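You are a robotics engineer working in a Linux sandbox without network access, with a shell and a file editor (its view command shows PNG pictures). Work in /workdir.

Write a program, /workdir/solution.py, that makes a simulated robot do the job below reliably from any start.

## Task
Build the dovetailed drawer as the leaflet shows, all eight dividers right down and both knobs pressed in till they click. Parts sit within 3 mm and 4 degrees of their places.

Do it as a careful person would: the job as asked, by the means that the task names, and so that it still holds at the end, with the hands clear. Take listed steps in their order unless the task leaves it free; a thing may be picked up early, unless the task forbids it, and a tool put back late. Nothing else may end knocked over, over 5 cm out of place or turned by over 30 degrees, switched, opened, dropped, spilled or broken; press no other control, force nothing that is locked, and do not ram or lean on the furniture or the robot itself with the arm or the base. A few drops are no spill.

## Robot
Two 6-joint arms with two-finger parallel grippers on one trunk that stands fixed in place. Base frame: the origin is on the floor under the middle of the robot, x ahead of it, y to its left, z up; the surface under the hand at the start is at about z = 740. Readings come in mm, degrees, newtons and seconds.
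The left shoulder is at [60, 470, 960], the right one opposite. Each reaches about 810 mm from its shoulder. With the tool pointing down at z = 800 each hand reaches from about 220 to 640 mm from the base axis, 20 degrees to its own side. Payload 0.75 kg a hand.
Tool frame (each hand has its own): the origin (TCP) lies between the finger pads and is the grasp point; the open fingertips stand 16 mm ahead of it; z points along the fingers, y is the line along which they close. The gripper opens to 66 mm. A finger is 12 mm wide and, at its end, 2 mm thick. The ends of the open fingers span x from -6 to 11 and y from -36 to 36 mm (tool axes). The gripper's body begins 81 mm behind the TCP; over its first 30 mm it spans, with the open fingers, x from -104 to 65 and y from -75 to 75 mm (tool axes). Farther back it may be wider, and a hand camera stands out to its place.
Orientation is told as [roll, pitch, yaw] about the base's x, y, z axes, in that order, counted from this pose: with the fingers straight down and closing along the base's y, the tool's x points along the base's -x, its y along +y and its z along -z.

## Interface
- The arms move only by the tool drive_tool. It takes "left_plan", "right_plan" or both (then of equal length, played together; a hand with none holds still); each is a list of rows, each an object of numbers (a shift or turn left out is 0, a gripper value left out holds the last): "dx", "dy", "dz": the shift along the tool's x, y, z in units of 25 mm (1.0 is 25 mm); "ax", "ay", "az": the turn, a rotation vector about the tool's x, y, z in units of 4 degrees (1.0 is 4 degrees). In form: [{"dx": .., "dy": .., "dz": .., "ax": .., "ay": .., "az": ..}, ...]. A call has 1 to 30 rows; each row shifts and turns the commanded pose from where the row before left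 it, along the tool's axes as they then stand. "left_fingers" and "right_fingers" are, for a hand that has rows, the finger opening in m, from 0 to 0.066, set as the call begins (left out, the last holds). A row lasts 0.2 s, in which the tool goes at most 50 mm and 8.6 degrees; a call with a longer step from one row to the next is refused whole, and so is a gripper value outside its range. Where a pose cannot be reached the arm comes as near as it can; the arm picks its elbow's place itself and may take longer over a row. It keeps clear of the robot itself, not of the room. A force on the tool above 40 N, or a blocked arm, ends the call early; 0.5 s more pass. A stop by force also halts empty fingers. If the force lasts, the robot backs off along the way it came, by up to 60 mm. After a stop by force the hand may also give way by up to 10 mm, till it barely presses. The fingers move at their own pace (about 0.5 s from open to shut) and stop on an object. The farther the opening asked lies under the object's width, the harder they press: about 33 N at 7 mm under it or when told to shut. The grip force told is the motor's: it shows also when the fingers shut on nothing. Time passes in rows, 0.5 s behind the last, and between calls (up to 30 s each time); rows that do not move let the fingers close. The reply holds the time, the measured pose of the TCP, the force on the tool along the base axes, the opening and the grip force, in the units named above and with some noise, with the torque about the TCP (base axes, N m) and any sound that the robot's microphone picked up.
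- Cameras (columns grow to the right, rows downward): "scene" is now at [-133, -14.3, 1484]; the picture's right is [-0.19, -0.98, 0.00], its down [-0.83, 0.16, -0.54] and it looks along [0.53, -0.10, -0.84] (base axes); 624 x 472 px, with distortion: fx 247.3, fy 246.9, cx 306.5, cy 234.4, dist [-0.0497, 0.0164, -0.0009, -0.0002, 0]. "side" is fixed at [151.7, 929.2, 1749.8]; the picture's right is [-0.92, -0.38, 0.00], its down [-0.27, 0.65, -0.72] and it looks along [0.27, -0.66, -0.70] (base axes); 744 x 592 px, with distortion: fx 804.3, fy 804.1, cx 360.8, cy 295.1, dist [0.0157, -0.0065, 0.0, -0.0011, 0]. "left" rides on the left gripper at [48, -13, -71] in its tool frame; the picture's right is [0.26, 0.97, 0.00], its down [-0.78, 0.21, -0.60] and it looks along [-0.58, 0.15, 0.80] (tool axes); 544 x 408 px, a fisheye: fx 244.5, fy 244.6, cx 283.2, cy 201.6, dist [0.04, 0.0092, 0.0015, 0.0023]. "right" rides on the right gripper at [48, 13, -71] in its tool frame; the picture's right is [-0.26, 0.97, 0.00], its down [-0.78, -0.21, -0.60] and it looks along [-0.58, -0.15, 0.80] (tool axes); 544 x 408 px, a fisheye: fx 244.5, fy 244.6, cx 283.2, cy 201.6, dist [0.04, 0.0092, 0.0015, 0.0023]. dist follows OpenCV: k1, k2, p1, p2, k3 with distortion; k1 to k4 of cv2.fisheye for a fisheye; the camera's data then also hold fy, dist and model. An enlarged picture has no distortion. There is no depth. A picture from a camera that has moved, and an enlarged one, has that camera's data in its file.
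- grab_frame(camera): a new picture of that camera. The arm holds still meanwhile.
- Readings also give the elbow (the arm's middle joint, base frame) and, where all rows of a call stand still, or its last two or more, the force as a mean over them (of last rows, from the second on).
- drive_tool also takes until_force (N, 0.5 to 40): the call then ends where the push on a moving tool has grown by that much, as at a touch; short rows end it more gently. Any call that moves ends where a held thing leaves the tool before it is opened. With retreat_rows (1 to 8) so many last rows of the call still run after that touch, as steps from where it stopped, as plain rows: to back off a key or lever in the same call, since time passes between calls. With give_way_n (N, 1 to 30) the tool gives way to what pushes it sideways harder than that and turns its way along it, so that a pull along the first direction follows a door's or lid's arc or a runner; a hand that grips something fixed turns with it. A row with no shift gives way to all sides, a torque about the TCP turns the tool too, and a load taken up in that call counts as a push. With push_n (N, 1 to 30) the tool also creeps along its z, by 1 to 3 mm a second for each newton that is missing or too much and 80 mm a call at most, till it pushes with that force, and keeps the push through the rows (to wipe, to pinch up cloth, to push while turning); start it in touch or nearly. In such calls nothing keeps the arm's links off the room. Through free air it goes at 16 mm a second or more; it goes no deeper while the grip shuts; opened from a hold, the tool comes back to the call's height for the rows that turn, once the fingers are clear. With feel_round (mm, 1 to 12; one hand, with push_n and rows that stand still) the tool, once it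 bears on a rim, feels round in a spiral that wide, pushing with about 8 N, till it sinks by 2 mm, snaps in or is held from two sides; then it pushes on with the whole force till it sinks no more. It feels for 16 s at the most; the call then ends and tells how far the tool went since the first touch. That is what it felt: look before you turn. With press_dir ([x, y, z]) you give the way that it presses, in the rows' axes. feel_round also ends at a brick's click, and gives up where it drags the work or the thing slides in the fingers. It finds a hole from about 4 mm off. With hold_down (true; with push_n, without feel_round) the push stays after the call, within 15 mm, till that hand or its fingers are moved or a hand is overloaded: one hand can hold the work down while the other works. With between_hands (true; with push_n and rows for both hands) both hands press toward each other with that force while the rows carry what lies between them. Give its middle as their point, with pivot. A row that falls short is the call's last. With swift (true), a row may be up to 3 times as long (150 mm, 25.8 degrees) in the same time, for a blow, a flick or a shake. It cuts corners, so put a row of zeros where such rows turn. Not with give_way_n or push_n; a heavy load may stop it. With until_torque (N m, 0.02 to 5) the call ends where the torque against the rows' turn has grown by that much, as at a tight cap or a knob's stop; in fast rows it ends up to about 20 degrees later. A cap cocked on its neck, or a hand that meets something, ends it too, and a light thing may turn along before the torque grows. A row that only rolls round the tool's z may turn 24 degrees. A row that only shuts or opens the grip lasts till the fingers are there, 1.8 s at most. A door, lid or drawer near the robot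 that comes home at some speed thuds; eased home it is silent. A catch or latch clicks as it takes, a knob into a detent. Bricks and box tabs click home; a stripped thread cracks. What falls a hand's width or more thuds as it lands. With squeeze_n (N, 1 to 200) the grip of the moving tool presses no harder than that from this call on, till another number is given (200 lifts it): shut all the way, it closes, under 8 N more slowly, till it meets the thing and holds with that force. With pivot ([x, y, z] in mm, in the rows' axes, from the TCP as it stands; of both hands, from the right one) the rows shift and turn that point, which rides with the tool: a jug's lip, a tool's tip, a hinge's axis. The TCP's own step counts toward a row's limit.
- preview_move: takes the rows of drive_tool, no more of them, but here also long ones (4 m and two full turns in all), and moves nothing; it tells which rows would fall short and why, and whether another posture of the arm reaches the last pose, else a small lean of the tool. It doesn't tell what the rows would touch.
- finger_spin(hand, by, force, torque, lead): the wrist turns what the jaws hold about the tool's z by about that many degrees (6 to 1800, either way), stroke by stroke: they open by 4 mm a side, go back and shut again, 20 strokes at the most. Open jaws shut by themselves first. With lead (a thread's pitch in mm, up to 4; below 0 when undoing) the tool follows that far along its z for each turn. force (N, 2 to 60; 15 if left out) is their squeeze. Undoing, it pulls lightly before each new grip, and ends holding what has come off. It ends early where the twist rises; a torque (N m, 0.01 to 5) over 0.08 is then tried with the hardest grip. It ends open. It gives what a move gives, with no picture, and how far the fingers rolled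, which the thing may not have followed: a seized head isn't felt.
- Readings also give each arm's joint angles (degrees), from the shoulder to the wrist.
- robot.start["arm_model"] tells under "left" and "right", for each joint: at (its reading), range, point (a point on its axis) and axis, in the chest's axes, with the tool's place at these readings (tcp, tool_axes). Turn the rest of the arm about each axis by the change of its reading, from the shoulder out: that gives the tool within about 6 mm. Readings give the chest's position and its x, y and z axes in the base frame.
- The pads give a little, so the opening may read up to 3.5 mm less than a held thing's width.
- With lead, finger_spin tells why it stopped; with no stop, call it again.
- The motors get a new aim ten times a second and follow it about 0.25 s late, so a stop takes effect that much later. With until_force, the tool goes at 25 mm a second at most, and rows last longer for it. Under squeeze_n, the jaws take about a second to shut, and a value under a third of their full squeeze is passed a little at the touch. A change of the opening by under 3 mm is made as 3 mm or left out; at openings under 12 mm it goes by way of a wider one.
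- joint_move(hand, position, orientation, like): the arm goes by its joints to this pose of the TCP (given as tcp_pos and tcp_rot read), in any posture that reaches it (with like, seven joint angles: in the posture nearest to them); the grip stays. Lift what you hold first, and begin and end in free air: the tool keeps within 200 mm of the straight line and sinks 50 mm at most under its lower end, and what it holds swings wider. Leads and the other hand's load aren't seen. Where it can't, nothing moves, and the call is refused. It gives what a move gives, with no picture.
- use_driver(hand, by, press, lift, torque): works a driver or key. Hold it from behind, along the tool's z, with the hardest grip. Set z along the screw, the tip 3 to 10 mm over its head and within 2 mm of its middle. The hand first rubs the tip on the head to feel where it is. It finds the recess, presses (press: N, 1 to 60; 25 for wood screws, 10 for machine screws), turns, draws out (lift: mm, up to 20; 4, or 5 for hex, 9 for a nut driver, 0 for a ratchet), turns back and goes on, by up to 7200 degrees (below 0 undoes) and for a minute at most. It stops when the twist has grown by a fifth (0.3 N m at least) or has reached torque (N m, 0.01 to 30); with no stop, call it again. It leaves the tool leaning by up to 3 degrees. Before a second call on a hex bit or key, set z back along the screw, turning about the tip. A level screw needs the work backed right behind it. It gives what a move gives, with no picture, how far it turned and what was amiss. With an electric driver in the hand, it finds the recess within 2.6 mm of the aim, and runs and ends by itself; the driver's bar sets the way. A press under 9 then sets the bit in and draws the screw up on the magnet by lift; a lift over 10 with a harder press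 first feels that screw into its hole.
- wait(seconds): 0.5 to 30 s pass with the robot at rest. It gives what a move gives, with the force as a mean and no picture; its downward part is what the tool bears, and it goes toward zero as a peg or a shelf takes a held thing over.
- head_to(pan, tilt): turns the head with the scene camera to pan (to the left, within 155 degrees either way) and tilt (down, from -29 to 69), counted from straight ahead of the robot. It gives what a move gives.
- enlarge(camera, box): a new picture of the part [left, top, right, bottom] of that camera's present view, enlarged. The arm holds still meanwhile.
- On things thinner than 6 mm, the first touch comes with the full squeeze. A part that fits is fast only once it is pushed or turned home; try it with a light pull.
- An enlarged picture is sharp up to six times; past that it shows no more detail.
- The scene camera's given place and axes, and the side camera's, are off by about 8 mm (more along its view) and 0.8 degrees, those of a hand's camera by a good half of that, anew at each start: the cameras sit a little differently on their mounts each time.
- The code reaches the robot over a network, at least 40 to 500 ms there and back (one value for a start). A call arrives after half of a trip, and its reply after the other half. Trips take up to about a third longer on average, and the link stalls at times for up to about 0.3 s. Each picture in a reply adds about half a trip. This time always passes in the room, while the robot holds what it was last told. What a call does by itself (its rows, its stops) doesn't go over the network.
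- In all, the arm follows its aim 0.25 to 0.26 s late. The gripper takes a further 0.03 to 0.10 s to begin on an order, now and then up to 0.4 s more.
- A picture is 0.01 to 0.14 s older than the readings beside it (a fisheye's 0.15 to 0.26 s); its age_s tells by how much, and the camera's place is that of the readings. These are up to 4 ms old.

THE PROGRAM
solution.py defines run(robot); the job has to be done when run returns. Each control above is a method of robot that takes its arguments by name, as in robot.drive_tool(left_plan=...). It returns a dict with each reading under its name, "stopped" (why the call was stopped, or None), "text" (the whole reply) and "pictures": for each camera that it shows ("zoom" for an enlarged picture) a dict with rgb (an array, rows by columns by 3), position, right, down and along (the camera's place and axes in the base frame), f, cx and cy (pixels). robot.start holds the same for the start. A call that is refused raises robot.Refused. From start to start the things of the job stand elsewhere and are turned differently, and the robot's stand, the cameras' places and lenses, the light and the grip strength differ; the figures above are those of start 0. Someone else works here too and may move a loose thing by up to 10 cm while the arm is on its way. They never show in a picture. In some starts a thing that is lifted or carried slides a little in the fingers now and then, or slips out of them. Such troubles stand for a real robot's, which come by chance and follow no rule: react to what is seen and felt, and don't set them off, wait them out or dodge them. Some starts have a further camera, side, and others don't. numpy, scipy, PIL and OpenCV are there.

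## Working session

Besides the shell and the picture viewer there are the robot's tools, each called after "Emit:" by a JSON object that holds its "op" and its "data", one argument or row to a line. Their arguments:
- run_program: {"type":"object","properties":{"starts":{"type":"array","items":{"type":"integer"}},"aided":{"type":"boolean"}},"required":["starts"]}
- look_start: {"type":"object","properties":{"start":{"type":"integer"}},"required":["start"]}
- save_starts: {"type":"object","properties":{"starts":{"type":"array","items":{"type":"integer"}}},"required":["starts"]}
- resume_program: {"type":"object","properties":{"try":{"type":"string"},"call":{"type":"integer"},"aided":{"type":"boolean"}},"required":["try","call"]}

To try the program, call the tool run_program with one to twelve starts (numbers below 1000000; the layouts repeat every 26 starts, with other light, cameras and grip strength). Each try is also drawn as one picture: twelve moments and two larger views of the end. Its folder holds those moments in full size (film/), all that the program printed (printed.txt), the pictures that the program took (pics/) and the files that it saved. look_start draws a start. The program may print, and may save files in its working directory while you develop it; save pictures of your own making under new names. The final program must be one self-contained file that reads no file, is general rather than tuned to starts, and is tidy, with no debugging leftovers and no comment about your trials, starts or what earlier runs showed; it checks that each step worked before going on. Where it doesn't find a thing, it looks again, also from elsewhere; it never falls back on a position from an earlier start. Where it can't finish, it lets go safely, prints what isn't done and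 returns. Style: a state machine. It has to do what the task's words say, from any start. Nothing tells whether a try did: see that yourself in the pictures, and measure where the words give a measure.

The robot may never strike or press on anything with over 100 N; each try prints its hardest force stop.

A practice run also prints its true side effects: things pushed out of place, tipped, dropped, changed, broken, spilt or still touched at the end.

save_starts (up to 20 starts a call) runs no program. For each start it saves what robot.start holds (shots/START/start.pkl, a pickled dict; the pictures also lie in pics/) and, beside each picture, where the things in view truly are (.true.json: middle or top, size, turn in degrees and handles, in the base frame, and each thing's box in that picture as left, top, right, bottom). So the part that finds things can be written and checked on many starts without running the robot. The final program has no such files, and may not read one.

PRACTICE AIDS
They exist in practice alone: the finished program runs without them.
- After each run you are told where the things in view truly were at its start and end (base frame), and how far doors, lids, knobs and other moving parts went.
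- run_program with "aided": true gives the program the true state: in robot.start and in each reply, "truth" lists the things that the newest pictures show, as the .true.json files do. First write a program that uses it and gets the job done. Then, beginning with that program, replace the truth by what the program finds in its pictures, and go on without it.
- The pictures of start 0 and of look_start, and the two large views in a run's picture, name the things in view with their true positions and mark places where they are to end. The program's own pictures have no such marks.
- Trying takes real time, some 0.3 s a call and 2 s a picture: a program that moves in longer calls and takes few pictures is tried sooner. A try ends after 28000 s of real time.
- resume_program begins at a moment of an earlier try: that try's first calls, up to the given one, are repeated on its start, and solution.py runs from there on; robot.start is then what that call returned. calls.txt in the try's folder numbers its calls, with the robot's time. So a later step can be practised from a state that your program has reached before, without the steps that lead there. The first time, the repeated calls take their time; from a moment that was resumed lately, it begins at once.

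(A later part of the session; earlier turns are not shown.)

```bash
cd /workdir/dev; cat d_arm.py e_find.py
```

```text
# ---------------------------------------------------------------- arms

DOWN = np.diag([-1.0, 1.0, -1.0])
REACH = 588.0
OVERHEAD = TABLE + WALL + 24
JOINT_LOW = np.array([-170, -85, 12, -165, 8, -171]) * DEG
JOINT_HIGH = np.array([170, 77, 160, 165, 122, 171]) * DEG


def tool_pose(reply, hand):
    axes = Rotation.from_euler("xyz", reply[hand + "_tcp_rot"], degrees=True).as_matrix()
    return pose(reply[hand + "_tcp_pos"], axes @ DOWN)


class Chain:
    """An arm's joints: waist, shoulder, elbow, forearm roll, wrist pitch and wrist roll, all 0 when upright."""

    AXES = (EZ, EY, EY, EZ, EY, EZ)

    def __init__(self, start, hand):
        model = start["arm_model"][hand]
        points = np.array(model["point"] + [model["tcp"]])[[1, 3, 5, 7]]
        self.shoulder = points[0] + start["chest position"]
        self.upper, self.fore, self.palm = np.linalg.norm(np.diff(points, axis=0), axis=1)

    def frames(self, q):
        """The frame of each link, and last that of the tool."""
        T, out = pose(self.shoulder), []
        for axis, angle, length in zip(self.AXES, q, (0, self.upper, self.fore, 0, 0, self.palm)):
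            T = T @ pose(axes=turn(axis * angle))
            out.append(T)
            T = T @ pose(EZ * length)
        return out + [T]

    def tool(self, q):
        return self.frames(q)[-1]

    def jacobian(self, q):
        """Shift and turn of the tool for each joint, in the base's axes."""
        *links, tool = self.frames(q)
        axes = np.array([T[:3, :3] @ axis for T, axis in zip(links, self.AXES)])
        return np.vstack([np.cross(axes, tool[:3, 3] - np.array(links)[:, :3, 3]).T, axes.T])

    def joints(self, T):
        x, y, z = T[:3, 3] - self.palm * T[:3, 2] - self.shoulder
        reach = np.linalg.norm((x, y, z))
        elbow = np.arccos(np.clip((reach ** 2 - self.upper ** 2 - self.fore ** 2) / (2 * self.upper * self.fore), -1, 1))
        shoulder = np.arctan2(np.hypot(x, y), z) - np.arctan2(self.fore * np.sin(elbow), self.upper + self.fore * np.cos(elbow))
        waist = np.arctan2(y, x)
        M = (turn(EZ * waist) @ turn(EY * (shoulder + elbow))).T @ T[:3, :3]
        return np.array([waist, shoulder, elbow, np.arctan2(M[1, 2], M[0, 2]), np.arccos(np.clip(M[2, 2], -1, 1)),
                         np.arctan2(M[2, 1], -M[2, 0])])


class Trouble(Exception):
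    """A step did not go as it should."""


class Calibration:
    """Where the tool truly is at given joint readings; a Kalman filter learns it from the hand camera."""

    # Shift and tilt of the arm's foot, joint offsets, sag of the links, shift and turn of the tool.
    SPREAD = np.r_[12, 12, 5, [0.5 * DEG] * 2, np.array([1, 0.6, 0.6, 1, 1, 2]) * DEG, [0.6 * DEG] * 4, [3] * 3, [2 * DEG] * 3]
    DRIFT = np.r_[[0.7] * 3, np.zeros(12), [0.3] * 3, [0.25 * DEG] * 3]

    def __init__(self, chain):
        self.chain, self.state, self.covariance = chain, np.zeros(len(self.SPREAD)), np.diag(self.SPREAD ** 2)
        self.last = None

    def tool(self, q, state=None):
        s = self.state if state is None else state
        upper, fore, hand = np.sin(np.cumsum(q[[1, 2, 4]]))
        sag = np.array([0, s[11] * upper + s[12] * fore, s[13] * fore, 0, s[14] * hand, 0])
        foot = pose(s[:3]) @ about(self.chain.shoulder, (s[3], s[4], 0))
        return foot @ self.chain.tool(q + s[5:11] + sag) @ pose(s[15:18], turn(s[18:21]))

    def joints(self, T):
        """The readings at which the tool is truly at this pose."""
        q = self.chain.joints(T)
        for _ in range(4):
            q = self.chain.joints(T @ inverse(self.tool(q)) @ self.chain.tool(q))
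        return q

    def doubt(self, q):
        """The freedoms of the tool's pose at these readings, about its place and in the base's axes."""
        if self.last is not None:
            way = np.linalg.norm((q - self.last) * (1, 1, 1, 0.5, 0.5, 0.3))
            self.covariance += np.diag(self.DRIFT ** 2) * min(1.0, 0.03 + way / (40 * DEG))
        self.last, here = q, self.tool(q)
        steps = np.diag(self.SPREAD) * 0.01
        slope = np.array([twist(here, self.tool(q, self.state + step)) / step.sum() for step in steps]).T
        freedoms = np.linalg.cholesky(slope @ self.covariance @ slope.T)
        self.gain = np.linalg.solve(freedoms, slope @ self.covariance).T
        self.freedoms = freedoms
        return freedoms

    def learn(self, T, covariance):
        """Takes in the pose that a fit has found within the freedoms last given."""
        for _ in range(3):
            self.state = self.state + self.gain @ np.linalg.solve(self.freedoms, twist(self.tool(self.last), T))
        self.covariance = self.covariance - self.gain @ (np.eye(6) - covariance) @ self.gain.T


class Arm:
    """Moves a tool to true poses: the aims that it sends allow for the joints' sag and friction."""

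    STILL = np.array([0.012, 0.06, 0.04, 0.03, 0.03, 0.02]) * DEG
    MOST_BIAS = np.r_[[9.0] * 3, [1.5 * DEG] * 3]

    def __init__(self, rig, hand):
        self.rig, self.hand, self.side = rig, hand, 1 if hand == "left" else -1
        self.chain = Chain(rig.reply, hand)
        self.calibration = Calibration(self.chain)
        self.q = self.chain.joints(tool_pose(rig.reply, hand))
        self.aim = self.chain.tool(self.q)
        self.wanted, self.heading, self.bias = self.q, np.ones(6), np.zeros(6)
        self.given_mount = inverse(self.aim) @ camera_pose(rig.reply["pictures"][hand])
        self.mount = self.find_mount(rig.reply["pictures"][hand])
        self.held, self.grip = None, np.eye(4)
        self.rest = flat(330, self.side * 560, 1040, self.side * 20 * DEG) @ pose(axes=DOWN)

    def find_mount(self, picture):
        """The camera's true pose on the tool, from the fingers in its picture."""
        camera = Frame(self.given_mount)
        fit = Fit([View(picture, camera)], self.fingers(np.eye(4), BLADES, "finger"))
        fit.free([camera], camera.T, leeway(4, 0.3))
        if fit.seek().refine((3, 2, 1, 0.8)).support()[0] < 0.6:
            fit.undo()
        return camera.T

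    @property
    def pose(self):
        return self.calibration.tool(self.q)

    @property
    def planned(self):
        return self.calibration.tool(self.wanted)

    @property
    def opening(self):
        return self.rig.reply[self.hand + "_width"]

    @property
    def force(self):
        reply = self.rig.reply
        return np.array(reply.get(self.hand + "_mean force", reply[self.hand + "_contact_force"]))

    def read(self, T):
        """Takes in a new reading of the tool's pose."""
        self.q = self.chain.joints(T)
        if self.held:
            self.held.T = self.pose @ self.grip

    def fingers(self, T, solids=FINGERS, kind="arm"):
        return [Body(kind, T @ pose(EY * side * self.opening / 2), solids[side]) for side in (-1, 1)]

    def bodies(self):
        links = self.chain.frames(self.q)
        return self.fingers(self.pose) + [Body("arm", self.pose, PALM)] + [Body("arm", links[k], LINK) for k in (1, 2)]

    def aim_for(self, q, heading):
        """The commanded pose that brings the joints to these readings when they come in these directions."""
        upper, fore = np.sin(np.cumsum(q[1:3]))
        load = 0.55 * upper + 0.45 * fore
        sag = np.array([0, 1.9 * load, 0.4, 0, 0, 0])
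        friction = np.array([0.12, 0.25 + 1.15 * load, 0.43, 0.13, 0.16, 0.15])
        return nudged(self.chain.tool(q - (sag - heading * friction) * DEG), self.bias)

    def send(self, aims, opening=None, **options):
        """Plays commanded poses; a stop lifts the hand clear and is a trouble."""
        rows = []
        for aim in aims:
            start, (distance, angle) = self.aim, apart(self.aim, aim)
            count = int(max(distance / 48, angle / (8.3 * DEG))) + 1
            for k in range(1, count + 1):
                step = inverse(self.aim) @ between(start, aim, k / count)
                rows.append(dict(zip(("dx", "dy", "dz", "ax", "ay", "az"),
                                     np.r_[step[:3, 3] / 25, turn_of(step) / (4 * DEG)].tolist())))
                self.aim = between(start, aim, k / count)
        if opening is not None:
            options[self.hand + "_fingers"] = float(np.clip(opening, 0, 66)) / 1000
        for k in range(0, len(rows), 30):
            stopped = self.rig.call("drive_tool", **{self.hand + "_plan": rows[k:k + 30]}, **options)["stopped"]
            if stopped:
                self.wanted, self.aim = self.q, self.aim_for(self.q, np.zeros(6))
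                return stopped
        return None

    def follow(self, path, opening=None, learning=0.3):
        """Goes through these joint readings, one a row. Coming down in free air, it learns by how much it misses."""
        aims = []
        for q in path:
            moves = np.abs(q - self.wanted) > self.STILL
            self.heading = np.where(moves, np.sign(q - self.wanted), self.heading)
            self.wanted = np.where(moves, q, self.wanted)
            aims.append(self.aim_for(q, self.heading))
        self.wanted = path[-1]
        stopped = self.send(aims + aims[-1:], opening)
        if stopped:
            raise Trouble(f"the {self.hand} arm was stopped: {stopped}")
        if self.heading[1] > 0:
            miss = twist(self.chain.tool(self.q), self.chain.tool(self.wanted))
            self.bias = np.clip(self.bias + learning * miss, -self.MOST_BIAS, self.MOST_BIAS)

    def straight(self, start, goal, step):
        """The joint readings along a straight line between true poses, so many mm apart."""
        distance, angle = apart(start, goal)
        count = int(max(distance, angle * 250) / step) + 1
        return [self.joints(between(start, goal, k / count)) for k in range(1, count + 1)]

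    def joints(self, T):
        return np.clip(self.calibration.joints(self.in_reach(T)), JOINT_LOW, JOINT_HIGH)

    def line(self, goal, step=20.0, **options):
        self.follow(self.straight(self.planned, goal, step), **options)

    def home_in(self, via, goal, tolerance, tries=5):
        """Comes to the goal by the same short way again and again, till it ends within the tolerance."""
        limits = np.r_[tolerance, tolerance, max(tolerance, 0.8), [0.7 * tolerance * DEG] * 3]
        for k in range(tries):
            self.follow(self.straight(self.planned, via, 5) + self.straight(via, goal, 1.5), learning=0)
            miss = twist(self.pose, self.planned)
            if np.abs(miss / limits).max() < 1 + k / 4:
                break
            self.bias = np.clip(self.bias + 0.7 * miss, -self.MOST_BIAS, self.MOST_BIAS)

    @staticmethod
    def miss_between(A, B):
        return np.linalg.norm(twist(A, B) * (1, 1, 0.5, 50, 50, 100))

    def in_reach(self, T):
        """The pose, drawn toward the shoulder where it lies too far out."""
        wrist = T[:3, 3] - T[:3, 2] * self.chain.palm - self.chain.shoulder
        return pose(-unit(wrist * (1, 1, 0)) * max(0, np.linalg.norm(wrist) - REACH - 8)) @ T

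    def lowest(self, T):
        """The height of the lowest point of the fingers and their load, with the tool at this pose."""
        points = [carry(T, EZ * TIP)[None]] + ([Body(self.held.kind, T @ self.grip).corners()] if self.held else [])
        return np.vstack(points)[:, 2].min()

    def overhead(self, T):
        """The pose raised till the hand and its load pass over everything on the table."""
        return lifted(T, max(0, OVERHEAD - self.lowest(T)))

    def travel(self, goal, opening=None):
        """Rises, goes across on the near side of the table, and comes down at the goal."""
        start = self.planned
        up, over = self.overhead(start), self.overhead(goal)
        marks = [up[:3, 3], over[:3, 3]]
        if np.linalg.norm(marks[0] - marks[1]) > 150:
            marks[1:1] = [np.r_[min(mark[0], 470), mark[1:]] for mark in marks]
        way = np.cumsum([0] + [np.linalg.norm(b - a) + 1e-6 for a, b in zip(marks, marks[1:])])
        swing = np.linspace(*(self.calibration.joints(self.in_reach(T)) for T in (up, over)), 9)
        yaws = np.unwrap([np.arctan2(*self.calibration.tool(q)[1::-1, 1]) for q in swing])
        yaw = yaws[-1] - yaws[0]
        count = int(max(way[-1] / 28, abs(yaw) / (5 * DEG), np.ptp(swing, axis=0).max() / (6 * DEG))) + 4
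        path = self.straight(start, up, 20.0)
        for share in (1 - np.cos(np.linspace(0, np.pi, count)[1:])) / 2:
            axes = turn(EZ * yaw * share) @ between(up, pose(axes=turn(-EZ * yaw)) @ over, share)[:3, :3]
            place = np.array([np.interp(share * way[-1], way, axis) for axis in np.transpose(marks)])
            path.append(self.joints(self.overhead(pose(place, axes))))
        self.follow(path + self.straight(over, goal, 20.0), opening=opening)

    def strain(self, T):
        """0 for a pose that is reached with ease."""
        q = self.calibration.joints(T)
        wrist = np.linalg.norm(self.chain.frames(q)[4][:3, 3] - self.chain.shoulder)
        beyond = np.maximum(JOINT_LOW + 12 * DEG - q, q - JOINT_HIGH + 12 * DEG).clip(0)[[0, 1, 3, 4, 5]]
        return (((beyond / (3 * DEG)) ** 2).sum() + (max(0, wrist - REACH + 45) / 30) ** 2 + (max(0, wrist - REACH) / 2) ** 2
                + self.miss_between(self.calibration.tool(q), T))

    def jump(self, goal):
        """Goes by the robot's own joint move, after which the commanded pose is known exactly."""
        q, self.bias = self.joints(goal), np.zeros(6)
        self.heading = np.where(np.abs(q - self.wanted) > 0.5 * DEG, np.sign(q - self.wanted), self.heading)
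        aim = self.aim_for(q, self.heading)
        angles = Rotation.from_matrix(aim[:3, :3] @ DOWN).as_euler("xyz", degrees=True)
        self.rig.call("joint_move", hand=self.hand, position=aim[:3, 3].tolist(), orientation=angles.tolist(),
                      like=list(self.rig.reply[self.hand + "_joint angles"]))
        self.wanted, self.aim = q, aim

    def back_off(self, shift):
        """Leaves what the tool has pressed on, from wherever the robot's own pressing has left its aim."""
        self.send([pose(shift * share) @ self.aim for share in np.linspace(0.2, 1, 5)])
        self.jump(self.pose)

    def set_fingers(self, opening, rows=4):
        self.send([self.aim] * rows, opening)


class Rig:
    """The robot with its newest readings."""

    def __init__(self, robot):
        self.robot, self.reply = robot, robot.start
        self.left, self.right = self.arms = Arm(self, "left"), Arm(self, "right")

    def call(self, control, **arguments):
        try:
            self.reply = getattr(self.robot, control)(**arguments)
        except self.robot.Refused as refusal:
            raise Trouble(f"{control} was refused: {refusal}") from None
        for arm in self.arms:
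            arm.read(tool_pose(self.reply, arm.hand))
        return self.reply

    def picture(self, camera, box=None):
        if box is None:
            return self.robot.grab_frame(camera=camera)["pictures"][camera]
        return self.robot.enlarge(camera=camera, box=[int(v) for v in box])["pictures"]["zoom"]


# ---------------------------------------------------------------- searching the table

class TopView:
    """Pictures laid flat on planes over the table, in which the outlines of upright boxes are searched."""

    CELL, WAYS, RIM = 2.0, 24, 75

    def __init__(self, views, low, high, table_rim=None):
        self.views, self.low = views, np.array(low, float)
        self.size = np.ceil((np.array(high) - low) / self.CELL).astype(int)
        cells = np.mgrid[-self.RIM:self.size[0] + self.RIM, -self.RIM:self.size[1] + self.RIM]
        self.grid, self.planes = cells.transpose(1, 2, 0) * self.CELL + low, {}
        angles = np.arange(self.WAYS) * 2 * np.pi / self.WAYS
        self.normals = np.c_[np.cos(angles), np.sin(angles)].astype(np.float32)
        self.turned_away = np.moveaxis((self.grid - views[0].camera.T[:2, 3]) @ self.normals.T > 0, 2, 0)
        self.table_rim = self.grey_patch() if table_rim is None else table_rim
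        self.on_table = self.filled([self.table_rim], self.low, self.size)

    def flatten(self, z):
        """The colours on a plane, how wooden they are, and where the pictures show them."""
        shape = self.grid.shape[:2]
        points = np.c_[self.grid.reshape(-1, 2), np.full(shape[0] * shape[1], z)]
        rgb, margin = np.zeros(shape + (3,), np.float32), np.zeros(shape)
        for view in self.views:
            uv = view.pixels(points).reshape(*shape, 2)
            room = np.minimum(uv, np.array([view.width, view.height]) - uv).min(2)
            rgb[room > margin] = view.colours(uv)[room > margin]
            margin = np.maximum(margin, room)
        warmth = cv2.blur(np.log((rgb[..., 0] + 15) / (rgb[..., 2] + 15)), (3, 3))
        table = np.percentile(warmth[margin > 0], 25) if margin.any() else 0
        return rgb, np.clip((warmth - np.float32(table) - 0.05) / 0.15, 0, 1), margin > 4

    def grey_patch(self):
        """The rim of the largest grey patch."""
        _, wood, seen = self.flatten(TABLE)
        inner = np.s_[self.RIM:-self.RIM, self.RIM:-self.RIM]
        grey = cv2.erode(((wood < 0.5) & seen)[inner].astype(np.uint8), np.ones((7, 7)))
        _, labels, stats, _ = cv2.connectedComponentsWithStats(grey)
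        if len(stats) < 2:
            raise Trouble("the table is not to be seen")
        points = self.grid[inner][labels == 1 + np.argmax(stats[1:, cv2.CC_STAT_AREA])]
        return points[ConvexHull(points).vertices]

    @classmethod
    def filled(cls, polygons, low, size):
        """A map of cells that is 1 inside these convex polygons."""
        out = np.zeros(size, np.uint8)
        for corners in polygons:
            cells = np.round((corners[:, :2] - low) / cls.CELL).astype(np.int32)
            cv2.fillConvexPoly(out, cv2.convexHull(cells[:, ::-1].copy()), 1)
        return out

    def plane(self, z):
        """How clearly wood ends at each cell, for each way that its edge may face."""
        if z not in self.planes:
            rgb, wood, seen = self.flatten(z)
            light = np.log(rgb.sum(2) + 60)
            out = np.zeros(self.turned_away.shape, np.float32)
            for weight, feature, size in ((170, woodness(rgb), 0.1), (85, light, 0.06)):
                slope = np.stack([cv2.Sobel(feature, cv2.CV_32F, i, 1 - i) / -4 for i in (0, 1)], axis=2)
                strength = (slope ** 2).sum(2)
                along = np.moveaxis(unit(slope) @ self.normals.T, 2, 0)
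                share = along * along if feature is light else np.maximum(along, 0) ** 2
                out += weight * strength / (strength + size ** 2) * (share * share) ** 2
            self.planes[z] = (out * cv2.dilate(wood, np.ones((15, 15))) * seen).astype(np.uint8)
        return self.planes[z]

    def search(self, members, count):
        """The likeliest poses of the first member; they may be half a turn off."""
        samples, layers = [], {}
        for body in members:
            if body.kind == "knob":
                continue
            (length, width), T = body.solid.high[:2], inverse(members[0].T) @ body.T
            foot, top = round(body.T[2, 3]), round(body.T[2, 3] + body.solid.top)
            if (foot, top) not in layers:
                layers[foot, top] = np.where(self.turned_away, self.plane(top), self.plane(foot))
            for k in range(4):
                out, along = (length, width) if k % 2 == 0 else (width, length)
                side = T @ flat(0, 0, 0, k * np.pi / 2)
                for s in np.linspace(-0.9, 0.9, int((8 + along / 8) / len(members) ** 0.6)):
                    samples.append((layers[foot, top], carry(side, (out, s * along, 0)), yaw_of(side)))
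        maps, points, ways = zip(*samples)
        best, best_yaw = np.zeros(self.size, np.uint16), np.zeros(self.size)
        for yaw in np.arange(0, np.pi, 1.2 * self.CELL / np.abs(points).max()):
            cells = np.round(carry(flat(0, 0, 0, yaw), points)[:, :2] / self.CELL).astype(int) + self.RIM
            facings = np.round((np.array(ways) + yaw) / (2 * np.pi) * self.WAYS).astype(int) % self.WAYS
            score = np.zeros(self.size, np.uint16)
            for layer, (i, j), facing in zip(maps, cells, facings):
                score += layer[facing, i:i + self.size[0], j:j + self.size[1]]
            best_yaw[score > best] = yaw
            best = np.maximum(best, score)
        best *= self.on_table
        peaks = np.argwhere((best == cv2.dilate(best, np.ones((11, 11)))) & (best > 0))
        peaks = peaks[np.argsort(-best[tuple(peaks.T)].astype(int))[:count]]
        return [flat(*(self.low + peak * self.CELL), members[0].T[2, 3], best_yaw[tuple(peak)]) for peak in peaks]


def put(members, T):
    """Moves bodies together, the first one to this pose."""
    motion = T @ inverse(members[0].T)
    for body in members:
        body.T = motion @ body.T


def overlap(body, others):
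    """Whether the body reaches into any of the others."""
    low, high = body.solid.low + 3, body.solid.high - 3
    points = carry(body.T, np.stack(np.meshgrid(*np.linspace(low, high, 9).T), -1).reshape(-1, 3))
    return any(other.solid.depth(carry(inverse(other.T), points)).min() < 0 for other in others)


def fit_either_way(views, members, others, distance=0.0, flips=(0, np.pi)):
    """Fits the members as they stand and turned end for end, and leaves them the better way; gives the support.

    The camera's distance from them may be in doubt by so many mm."""
    start, camera, results = members[0].T, views[0].camera, []
    for flip in flips:
        put(members, start @ flat(0, 0, 0, flip))
        fit, place = Fit(views, members, others), camera.T
        fit.slide(members, (12, 4), 2)
        fit.free([camera], np.eye(4), np.r_[unit(start[:3, 3] - place[:3, 3]) * distance, 0, 0, 0][:, None])
        support, points = fit.seek(1500, (5, 3, 2)).refine((2, 1.5, 1)).support()
        results.append(((support - 0.45) * points, support * points / (points + 30), members[0].T))
        camera.T = place
    _, support, best = max(results, key=lambda result: result[0])
    put(members, best)
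    return support


def find(top, members, others, count, distance=0.0, known=False, turnable=True):
    """Puts the members where the pictures bear them out best, clear of the others; gives the support.

    Their last place is tried too if it is known; if they are not turnable, they keep about their heading."""
    last = members[0].T
    results = [(0.0, last)]
    for guess in [last] * known + top.search(members, 60):
        put(members, guess)
        if len(results) <= count + known and not overlap(members[0], others):
            flips = (0, np.pi) if turnable else [np.pi * (apart(guess, last)[1] > np.pi / 2)]
            support = fit_either_way(top.views, members, others, distance, flips)
            results.append((0.0 if overlap(members[0], others) else support, members[0].T))
    support, best = max(results, key=lambda result: result[0])
    put(members, best)
    return support
```

```bash
cd /workdir/dev; cat f_bench.py g_drag.py h_grasp.py
```

```text
# ---------------------------------------------------------------- what stands on the table

BOARDS = ("side", "back", "face")
STANDS = {"long_holder", "short_holder", "tray"}
HOSTS = dict(side=["bottom"], back=["side"], face=["side"], knob=["face"], long=["side"], short=["back", "face"])
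HEAD_POSES = ((0, 52), (8, 44), (-8, 58))
SLIP = leeway(np.array([3, 0, 3]), np.array([0, 3, 0]))
GIVE = leeway(np.array([0.5, 0.3, 0.5]), np.array([0.3, 0.4, 0.3]))


def stand(kind, place=(0, 0, 0)):
    return Body(kind, flat(*(EZ * TABLE + place)))


def brightness(views, body):
    """Of the top of a board."""
    points = carry(body.T, [(x, 0, WALL) for x in range(-90, 91, 10)])
    seen = [view.colours(view.pixels(points)[None])[0][view.inside(view.pixels(points))] for view in views]
    return np.median(np.vstack(seen).sum(1))


def face_right_way(views, board):
    """Turns a board end for end if the grooves show in the other rim of its top."""
    grooves, rim = LONG_AT if board.kind == "side" else SHORT_AT, THICKNESS[board.kind] / 2 - 1.5
    points = carry(board.T, [(x + step, y, WALL) for x in grooves for y in (rim, -rim) for step in (-8, 0, 8)])
    contrast = np.zeros(2)
    for view in views:
        uv = view.pixels(points).reshape(-1, 6, 2)
        seen = (view.inside(uv, 2) & (view.hits(view.screens, points) > 1).reshape(-1, 6)).all(1)
        rgb = view.colours(uv)[seen].reshape(-1, 2, 3, 3)
        contrast += np.linalg.norm(rgb[:, :, 1] - rgb[:, :, ::2].mean(2), axis=2).sum(0)
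    if contrast[1] > contrast[0]:
        board.T = board.T @ flat(0, 0, 0, np.pi)


class Bench:
    """Keeps track of all parts by looking."""

    def __init__(self, rig):
        self.rig = rig
        self.bottom, self.back, self.face = stand("bottom"), stand("back"), stand("face")
        self.sides = [stand("side"), stand("side")]
        self.longs = [stand("long", (0, y, SLOT_FLOOR)) for y in slots(3)]
        self.shorts = [stand("short", (0, y, SLOT_FLOOR)) for y in slots(5)]
        self.knobs = [stand("knob", (7.8, y, 20)) for y in (-30, 30)]
        # Things that stand on the table by themselves, each followed by what it carries.
        self.groups = [[stand("short_holder")] + self.shorts, [stand("long_holder")] + self.longs, [self.bottom],
                       [self.back], [self.face], self.sides[:1], self.sides[1:], [stand("tray")] + self.knobs]
        self.bodies = [body for group in self.groups for body in group]
        self.camera = self.whole = self.table_rim = None
        self.surveyed, self.head_turns = False, 0
        self.built, self.bottom.place = self.group_of(self.bottom), np.eye(4)

    def group_of(self, body):
        return next(group for group in self.groups if body in group)

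    def seat(self, kind, place):
        """The true pose of a place in the drawer: each of its ends lies where the part that takes it stands."""
        ends, half = [], SOLIDS[kind].high[0]
        for end in carry(place, [(-half, 0, 0), (half, 0, 0)]):
            host = min((body for body in self.built if body.kind in HOSTS[kind]),
                       key=lambda body: np.linalg.norm(body.place[:3, 3] - end))
            ends.append(carry(host.T @ inverse(host.place), end))
        x, y, _ = ends[1] - ends[0]
        return flat(*np.mean(ends, axis=0)[:2], TABLE + place[2, 3], np.arctan2(y, x))

    def aim_head(self):
        """Each call takes the head to another of its poses."""
        pan, tilt = HEAD_POSES[self.head_turns % len(HEAD_POSES)]
        self.head_turns += 1
        self.rig.call("head_to", pan=pan, tilt=tilt)
        picture = self.rig.picture("scene")
        self.camera = Frame(camera_pose(picture))
        self.whole = View(picture, self.camera)

    def zoom(self, points):
        """An enlarged view from the head that takes in these points."""
        uv, size = self.whole.pixels(np.array(points, float)), np.array([self.whole.width, self.whole.height])
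        half = size / 2 * np.clip((np.ptp(uv, axis=0) / size).max(), 1 / 6, 1)
        middle = np.clip((uv.min(0) + uv.max(0)) / 2, half, size - half)
        picture = self.rig.picture("scene", np.r_[middle - half, middle + half].round())
        return View(picture, self.camera, [Body("deck", np.eye(4), DECK)] + self.rig.left.bodies() + self.rig.right.bodies())

    def zoom_on(self, bodies, margin=12):
        return self.zoom(np.vstack([body.corners(margin) for body in bodies]))

    def hand_view(self, arm):
        picture = self.rig.picture(arm.hand)
        arm.read(camera_pose(picture) @ inverse(arm.given_mount))
        return View(picture, Frame(arm.pose @ arm.mount), arm.fingers(arm.pose))

    def survey(self):
        """Finds everything on the table; the first time, also the true height and tilt of the head's camera."""
        first = not self.surveyed
        if first:
            self.aim_head()
        views = [self.zoom(box((225, 900), ys, (TABLE, TABLE + WALL))) for ys in ((190, 660), (-235, 235), (-660, -190))]
        top, found = TopView(views, (230, -660), (840, 660)), []
        self.table_rim = top.table_rim
        for group in sorted(self.groups, key=lambda group: len(self.built) == 1 or group is not self.built):
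            support = find(top, group, found, 6, 20 * first, known=not first, turnable=first or group is not self.built)
            if support < 0.47 and group[-1].kind in SOLIDS.keys() - STANDS:
                raise Trouble(f"no {group[-1].kind} is to be seen")
            found += group
        if [self.back] in self.groups and [self.face] in self.groups and brightness(views, self.back) < brightness(views, self.face):
            self.back.T, self.face.T = self.face.T, self.back.T
        fit = Fit(views, found)
        if first:
            fit.free([self.camera], self.camera.T, leeway(np.array([8, 8, 20]), 0.8))
        for group in self.groups:
            fit.slide(group, 30, 4)
        fit.refine((5, 4, 3, 2, 1, 0.8))
        for group in self.groups:
            if group[0].kind in BOARDS:
                face_right_way(views, group[0])
        self.surveyed = True
        return fit

    def locate(self, group, reach):
        """Searches for a thing round its last place, with the head's camera."""
        centre, size = group[0].T[:2, 3], reach + np.linalg.norm(group[0].solid.high[:2])
        view = self.zoom(box(*np.c_[centre - size, centre + size], (TABLE, TABLE + WALL)))
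        top = TopView([view], centre - reach, centre + reach, self.table_rim)
        if find(top, group, [body for body in self.bodies if body not in group], 3, known=True, turnable=False) < 0.45:
            raise Trouble(f"the {group[0].kind} is not where it should be")

    def look(self, arm, focus=(), doubts=None, need=None):
        """Looks with the hand, and with the head at the focus; fits the hand, its load and the things near it.

        Doubts give wider freedoms to some bodies, in their own axes. The focus, the load and the needed body must show."""
        views, doubts = [self.hand_view(arm)], doubts or {}
        if focus:
            views.append(self.zoom_on(focus))
        tool, load = arm.pose, [arm.held] if arm.held else []
        pads = tool @ pose(EZ * (TIP - 4))
        if load:
            fit = Fit(views[:1], load, self.bodies)
            fit.free(load, pads, SLIP)
            fit.solve(bias=0.02)
        near = [b for b in self.bodies if np.linalg.norm(b.T[:3, 3] - tool[:3, 3]) < 330 or b in focus]
        fit = Fit(views, near, self.bodies)
        hand = fit.free([views[0].camera] + views[0].screens + load, pose(tool[:3, 3]), arm.calibration.doubt(arm.q))
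        groups = sorted((group for group in self.groups if any(body in near for body in group)),
                        key=lambda group: min(np.linalg.norm(body.T[:3, 3] - tool[:3, 3]) for body in group))
        for group in groups[:1]:
            fit.slide(group, 2, 0.7)
        for body, freedoms in doubts.items():
            fit.free([body], body.T @ pose((body.solid.low + body.solid.high) / 2), freedoms)
        coarse = len(fit.value)
        for group in groups[1:]:
            fit.slide(group, 2, 0.7)
        fit.solve(coarse)
        for body in self.built[1:5]:
            fit.slide([body], 0.6, 0.2)
        if load:
            fit.free(load, pads, GIVE)
        fit.refine((1.2, 0.8))
        for bodies in (near, load, [body for body in focus if body not in load], [need] if need else []):
            support, points = fit.support(bodies)
            if support < 0.38 and points > 20:
                fit.undo()
                raise Trouble(f"the {bodies[0].kind} is not where it should be")
        arm.calibration.learn(views[0].camera.T @ inverse(arm.mount), fit.covariance[hand, hand])
        if load:
            arm.grip = inverse(arm.pose) @ arm.held.T
        self.settle([body for body in self.built if body not in doubts])
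        return fit

    def settle(self, bodies):
        """Once the four walls stand, the other parts of the drawer go by them."""
        if len(self.built) >= 5:
            first, *frames = [wall.T @ inverse(wall.place) for wall in self.built[1:5]]
            self.bottom.T = nudged(first, sum(twist(first, frame) for frame in frames) / 4)
        for body in bodies:
            if body.kind in ("knob", "long", "short"):
                body.T = self.seat(body.kind, body.place)

    def take_out(self, part):
        """The part no longer stands where it stood."""
        self.group_of(part).remove(part)
        self.groups = [group for group in self.groups if group]


# ---------------------------------------------------------------- sliding the bottom to the work place

def spots(xs, ys, step=30):
    """Points over a rectangle, as complex numbers."""
    x, y = (np.linspace(a, b, int((b - a) / step) + 2) for a, b in (xs, ys))
    return (x[:, None] + 1j * y).ravel()


class Room:
    """The free room round places on the table, which are given as complex numbers."""

    LOW, SIZE = np.array([100, -700]), (450, 700)

    def __init__(self, bodies):
        taken = TopView.filled([body.corners() for body in bodies], self.LOW, self.SIZE)
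        free, inside = (cv2.distanceTransform(cells, cv2.DIST_L2, 3) for cells in (1 - taken, taken))
        self.map = (free - inside) * TopView.CELL

    def lack(self, places, wanted):
        i, j = (((v - low) / TopView.CELL).astype(int).clip(0, size - 1)
                for v, low, size in zip((places.real, places.imag), self.LOW, self.SIZE))
        return np.maximum(wanted - self.map[i, j], 0)


class Sliding:
    """The bottom is too wide to grip. A fingertip presses on it and drags it, and the rest trails behind."""

    TOUCHES = np.array([0, 100, -100, 100 + 60j, 100 - 60j, -100 + 60j, -100 - 60j])
    TRAIL = np.array([1e6, 450, 450, 350, 350, 350, 350])
    RIM = np.array([p for p in spots((-120, 120), (-75, 75), 20) if abs(p.real) > 119 or abs(p.imag) > 74])
    WITH_SIDES = spots((-140, 140), (-84, 84), 14)
    WITH_BOARDS = np.r_[spots((-140, 140), (-95, 95)), spots((-85, 85), (-145, -95))]

    def __init__(self, bench):
        loose = [body for body in bench.bodies if body is not bench.bottom]
        self.room, self.later_room = Room(loose), Room([body for body in loose if body.kind != "side"])
        self.shoulders = np.array([complex(*arm.chain.shoulder[:2]) for arm in bench.rig.arms])
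        self.place, self.yaw = complex(*bench.bottom.T[:2, 3]), yaw_of(bench.bottom.T)

    def site_cost(self, place, yaw):
        """Low where both arms reach all of the drawer, with its face to the right and room round it."""
        yaw = wrap(yaw, np.pi)
        cost = ((place.real - 365) / 10) ** 2 + ((place.imag + 15) / 45) ** 2 + (yaw / (6 * DEG)) ** 2
        for room, shape in ((self.room, self.WITH_SIDES), (self.later_room, self.WITH_BOARDS)):
            cost = cost + (room.lack(place[:, None] + np.exp(1j * yaw)[:, None] * shape, 16).max(1) / 4) ** 2
        return cost

    def outcome(self, touches, shifts):
        """The cost of each row of drags, and the bottom's place and yaw after the first of them."""
        count = len(touches)
        place, yaw, cost, first = np.full(count, self.place), np.full(count, self.yaw), np.zeros(count), None
        least = self.room.lack(self.place + np.exp(1j * self.yaw) * self.RIM, 16)
        shares = np.linspace(0, 1, 7)
        for touch, shift in zip(touches.T, shifts.T):
            lever = self.TOUCHES[touch] * np.exp(1j * yaw)
            fingers = (place + lever)[:, None] + shift[:, None] * shares
            angle = np.angle((lever + 1e-6) * np.conj(shift))[:, None]
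            turned = 2 * np.arctan(np.tan(angle / 2) * np.exp(-np.outer(abs(shift) / self.TRAIL[touch], shares))) - angle
            places, yaws = fingers - lever[:, None] * np.exp(1j * turned), yaw[:, None] + turned
            rims = places[..., None] + np.exp(1j * yaws)[..., None] * self.RIM
            crowding = (self.room.lack(rims, 16) - least).max((1, 2)).clip(0) + (215 - rims.real.min((1, 2))).clip(0) / 3
            reach = abs(fingers[:, :, None] - self.shoulders).max(1).min(1)
            strain = (reach - 630).clip(0) / 10 + self.room.lack(fingers, 45).max(1) / 3
            cost += (crowding / 3) ** 2 + (strain ** 2 + 1 + abs(shift) / 150) * (abs(shift) > 1)
            place, yaw = places[:, -1], yaws[:, -1]
            first = first or (place, yaw)
        return cost + self.site_cost(place, yaw), first

    def plan(self):
        """The next drag (from, to, and the pose to be expected), or None if the bottom lies well."""
        dice, count = np.random.default_rng(0), 1200
        touches = dice.integers(len(self.TOUCHES), size=(count, 3))
        used = np.arange(3) <= dice.integers(3, size=(count, 1))
        shifts = dice.normal(size=(count, 3, 2)) @ (70, 70j) * used
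        for spread in np.geomspace(50, 4, 16):
            best = np.argsort(self.outcome(touches, shifts)[0] + dice.uniform(0, spread / 5, count))[np.arange(count) % 150]
            touches, shifts = touches[best], shifts[best]
            shifts[150:] += dice.normal(size=(count - 150, 3, 2)) @ (spread, spread * 1j) * (shifts[150:] != 0) / 2
        costs, (places, yaws) = self.outcome(touches, shifts)
        k = np.argmin(costs)
        self.cost, self.best = self.site_cost(np.array([self.place]), np.array([self.yaw]))[0], costs[k]
        if self.cost < costs[k] + 1.5:
            return None
        start = self.place + self.TOUCHES[touches[k, 0]] * np.exp(1j * self.yaw)
        ends = [np.array([p.real, p.imag, TABLE + FLOOR]) for p in (start, start + shifts[k, 0])]
        return *ends, flat(places[k].real, places[k].imag, TABLE, yaws[k])


# ---------------------------------------------------------------- grasps

def clearance(T, openings, points):
    """The room between the gripper at this pose and these points, for each opening."""
    local = carry(inverse(T), points)
    local = local[np.linalg.norm(local + 50 * EZ, axis=1) < 140]
    if not len(local):
        return np.full(len(openings), 50.0)
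    palm = min(PALM.depth(local).min(), carry(T, np.vstack(PALM.corners))[:, 2].min() - TABLE) - 4
    local[:, 1] = abs(local[:, 1])
    return np.array([min(palm, FINGERS[1].depth(local - EY * opening / 2).min()) for opening in openings])


def edge_points(bodies):
    deck = np.array([(178, y, 832) for y in range(-600, 600, 4)])
    return np.vstack([deck] + [carry(body.T, body.solid.point[::2]) for body in bodies])


class Grasp:
    """A hold on a part that serves both where the part stands and at its seat."""

    # The height of the fingertips in the part's frame, and their places along it, between grooves and notches.
    PLACES = dict(side=(WALL - 24, (-19.5, 19.5)), back=(WALL - 26, (-19.7, 19.7, -59, 59)),
                  face=(WALL - 26, (-19.7, 19.7, -59, 59)), long=(DIVIDER - 17, (-19.7, 19.7)),
                  short=(DIVIDER - 14, (-19.5, 19.5, -16, 16, -23, 23)), knob=(-3.5, (-19,)))
    MARGINS = np.array([11, 9, 7, 5, 3.5])

    def __init__(self, arm, hold, flip, cost):
        self.arm, self.hold, self.flip, self.cost = arm, hold, flip, cost
        self.opening = self.release = None

    @staticmethod
    def holds(kind):
        """Tool poses in the part's frame, each with its cost."""
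        height, offsets = Grasp.PLACES[kind]
        for offset in offsets:
            for tilt in np.arange(-55, 56, 5):
                for yaw in (0, np.pi):
                    axes = turn(EY * tilt * DEG) @ turn(EZ * yaw) @ DOWN
                    yield pose((offset, 0, height), axes) @ pose((-2.5, 0, -TIP)), (tilt / 20) ** 2 + (offset / 30) ** 2

    @classmethod
    def plan(cls, arms, part, seat, bodies):
        flips = [np.eye(4)] + [flat(0, 0, 0, np.pi)] * (part.kind in ("long", "short"))
        grasps = []
        for arm in arms:
            for hold, cost in cls.holds(part.kind):
                cost += arm.strain(lifted(part.T @ hold, 50))
                if cost < 60:
                    grasps += [cls(arm, hold, flip, cost + arm.strain(lifted(seat @ flip @ hold, 65))) for flip in flips]
        points, best = edge_points([body for body in bodies if body is not part]), None
        openings = THICKNESS[part.kind] + 2 * cls.MARGINS
        for grasp in sorted(grasps, key=lambda grasp: grasp.cost):
            if best and grasp.cost > best.cost:
                break
            rooms = [np.minimum(cls.MARGINS, clearance(T @ grasp.hold, openings, points)) for T in (part.T, seat @ grasp.flip)]
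            grasp.opening, grasp.release = (openings[np.argmax(room)] for room in rooms)
            grasp.cost += sum((max(0, 7 - room.max()) / 1.5) ** 2 for room in rooms)
            best = min(best or grasp, grasp, key=lambda grasp: grasp.cost)
        return best if best and best.cost < 80 else None
```

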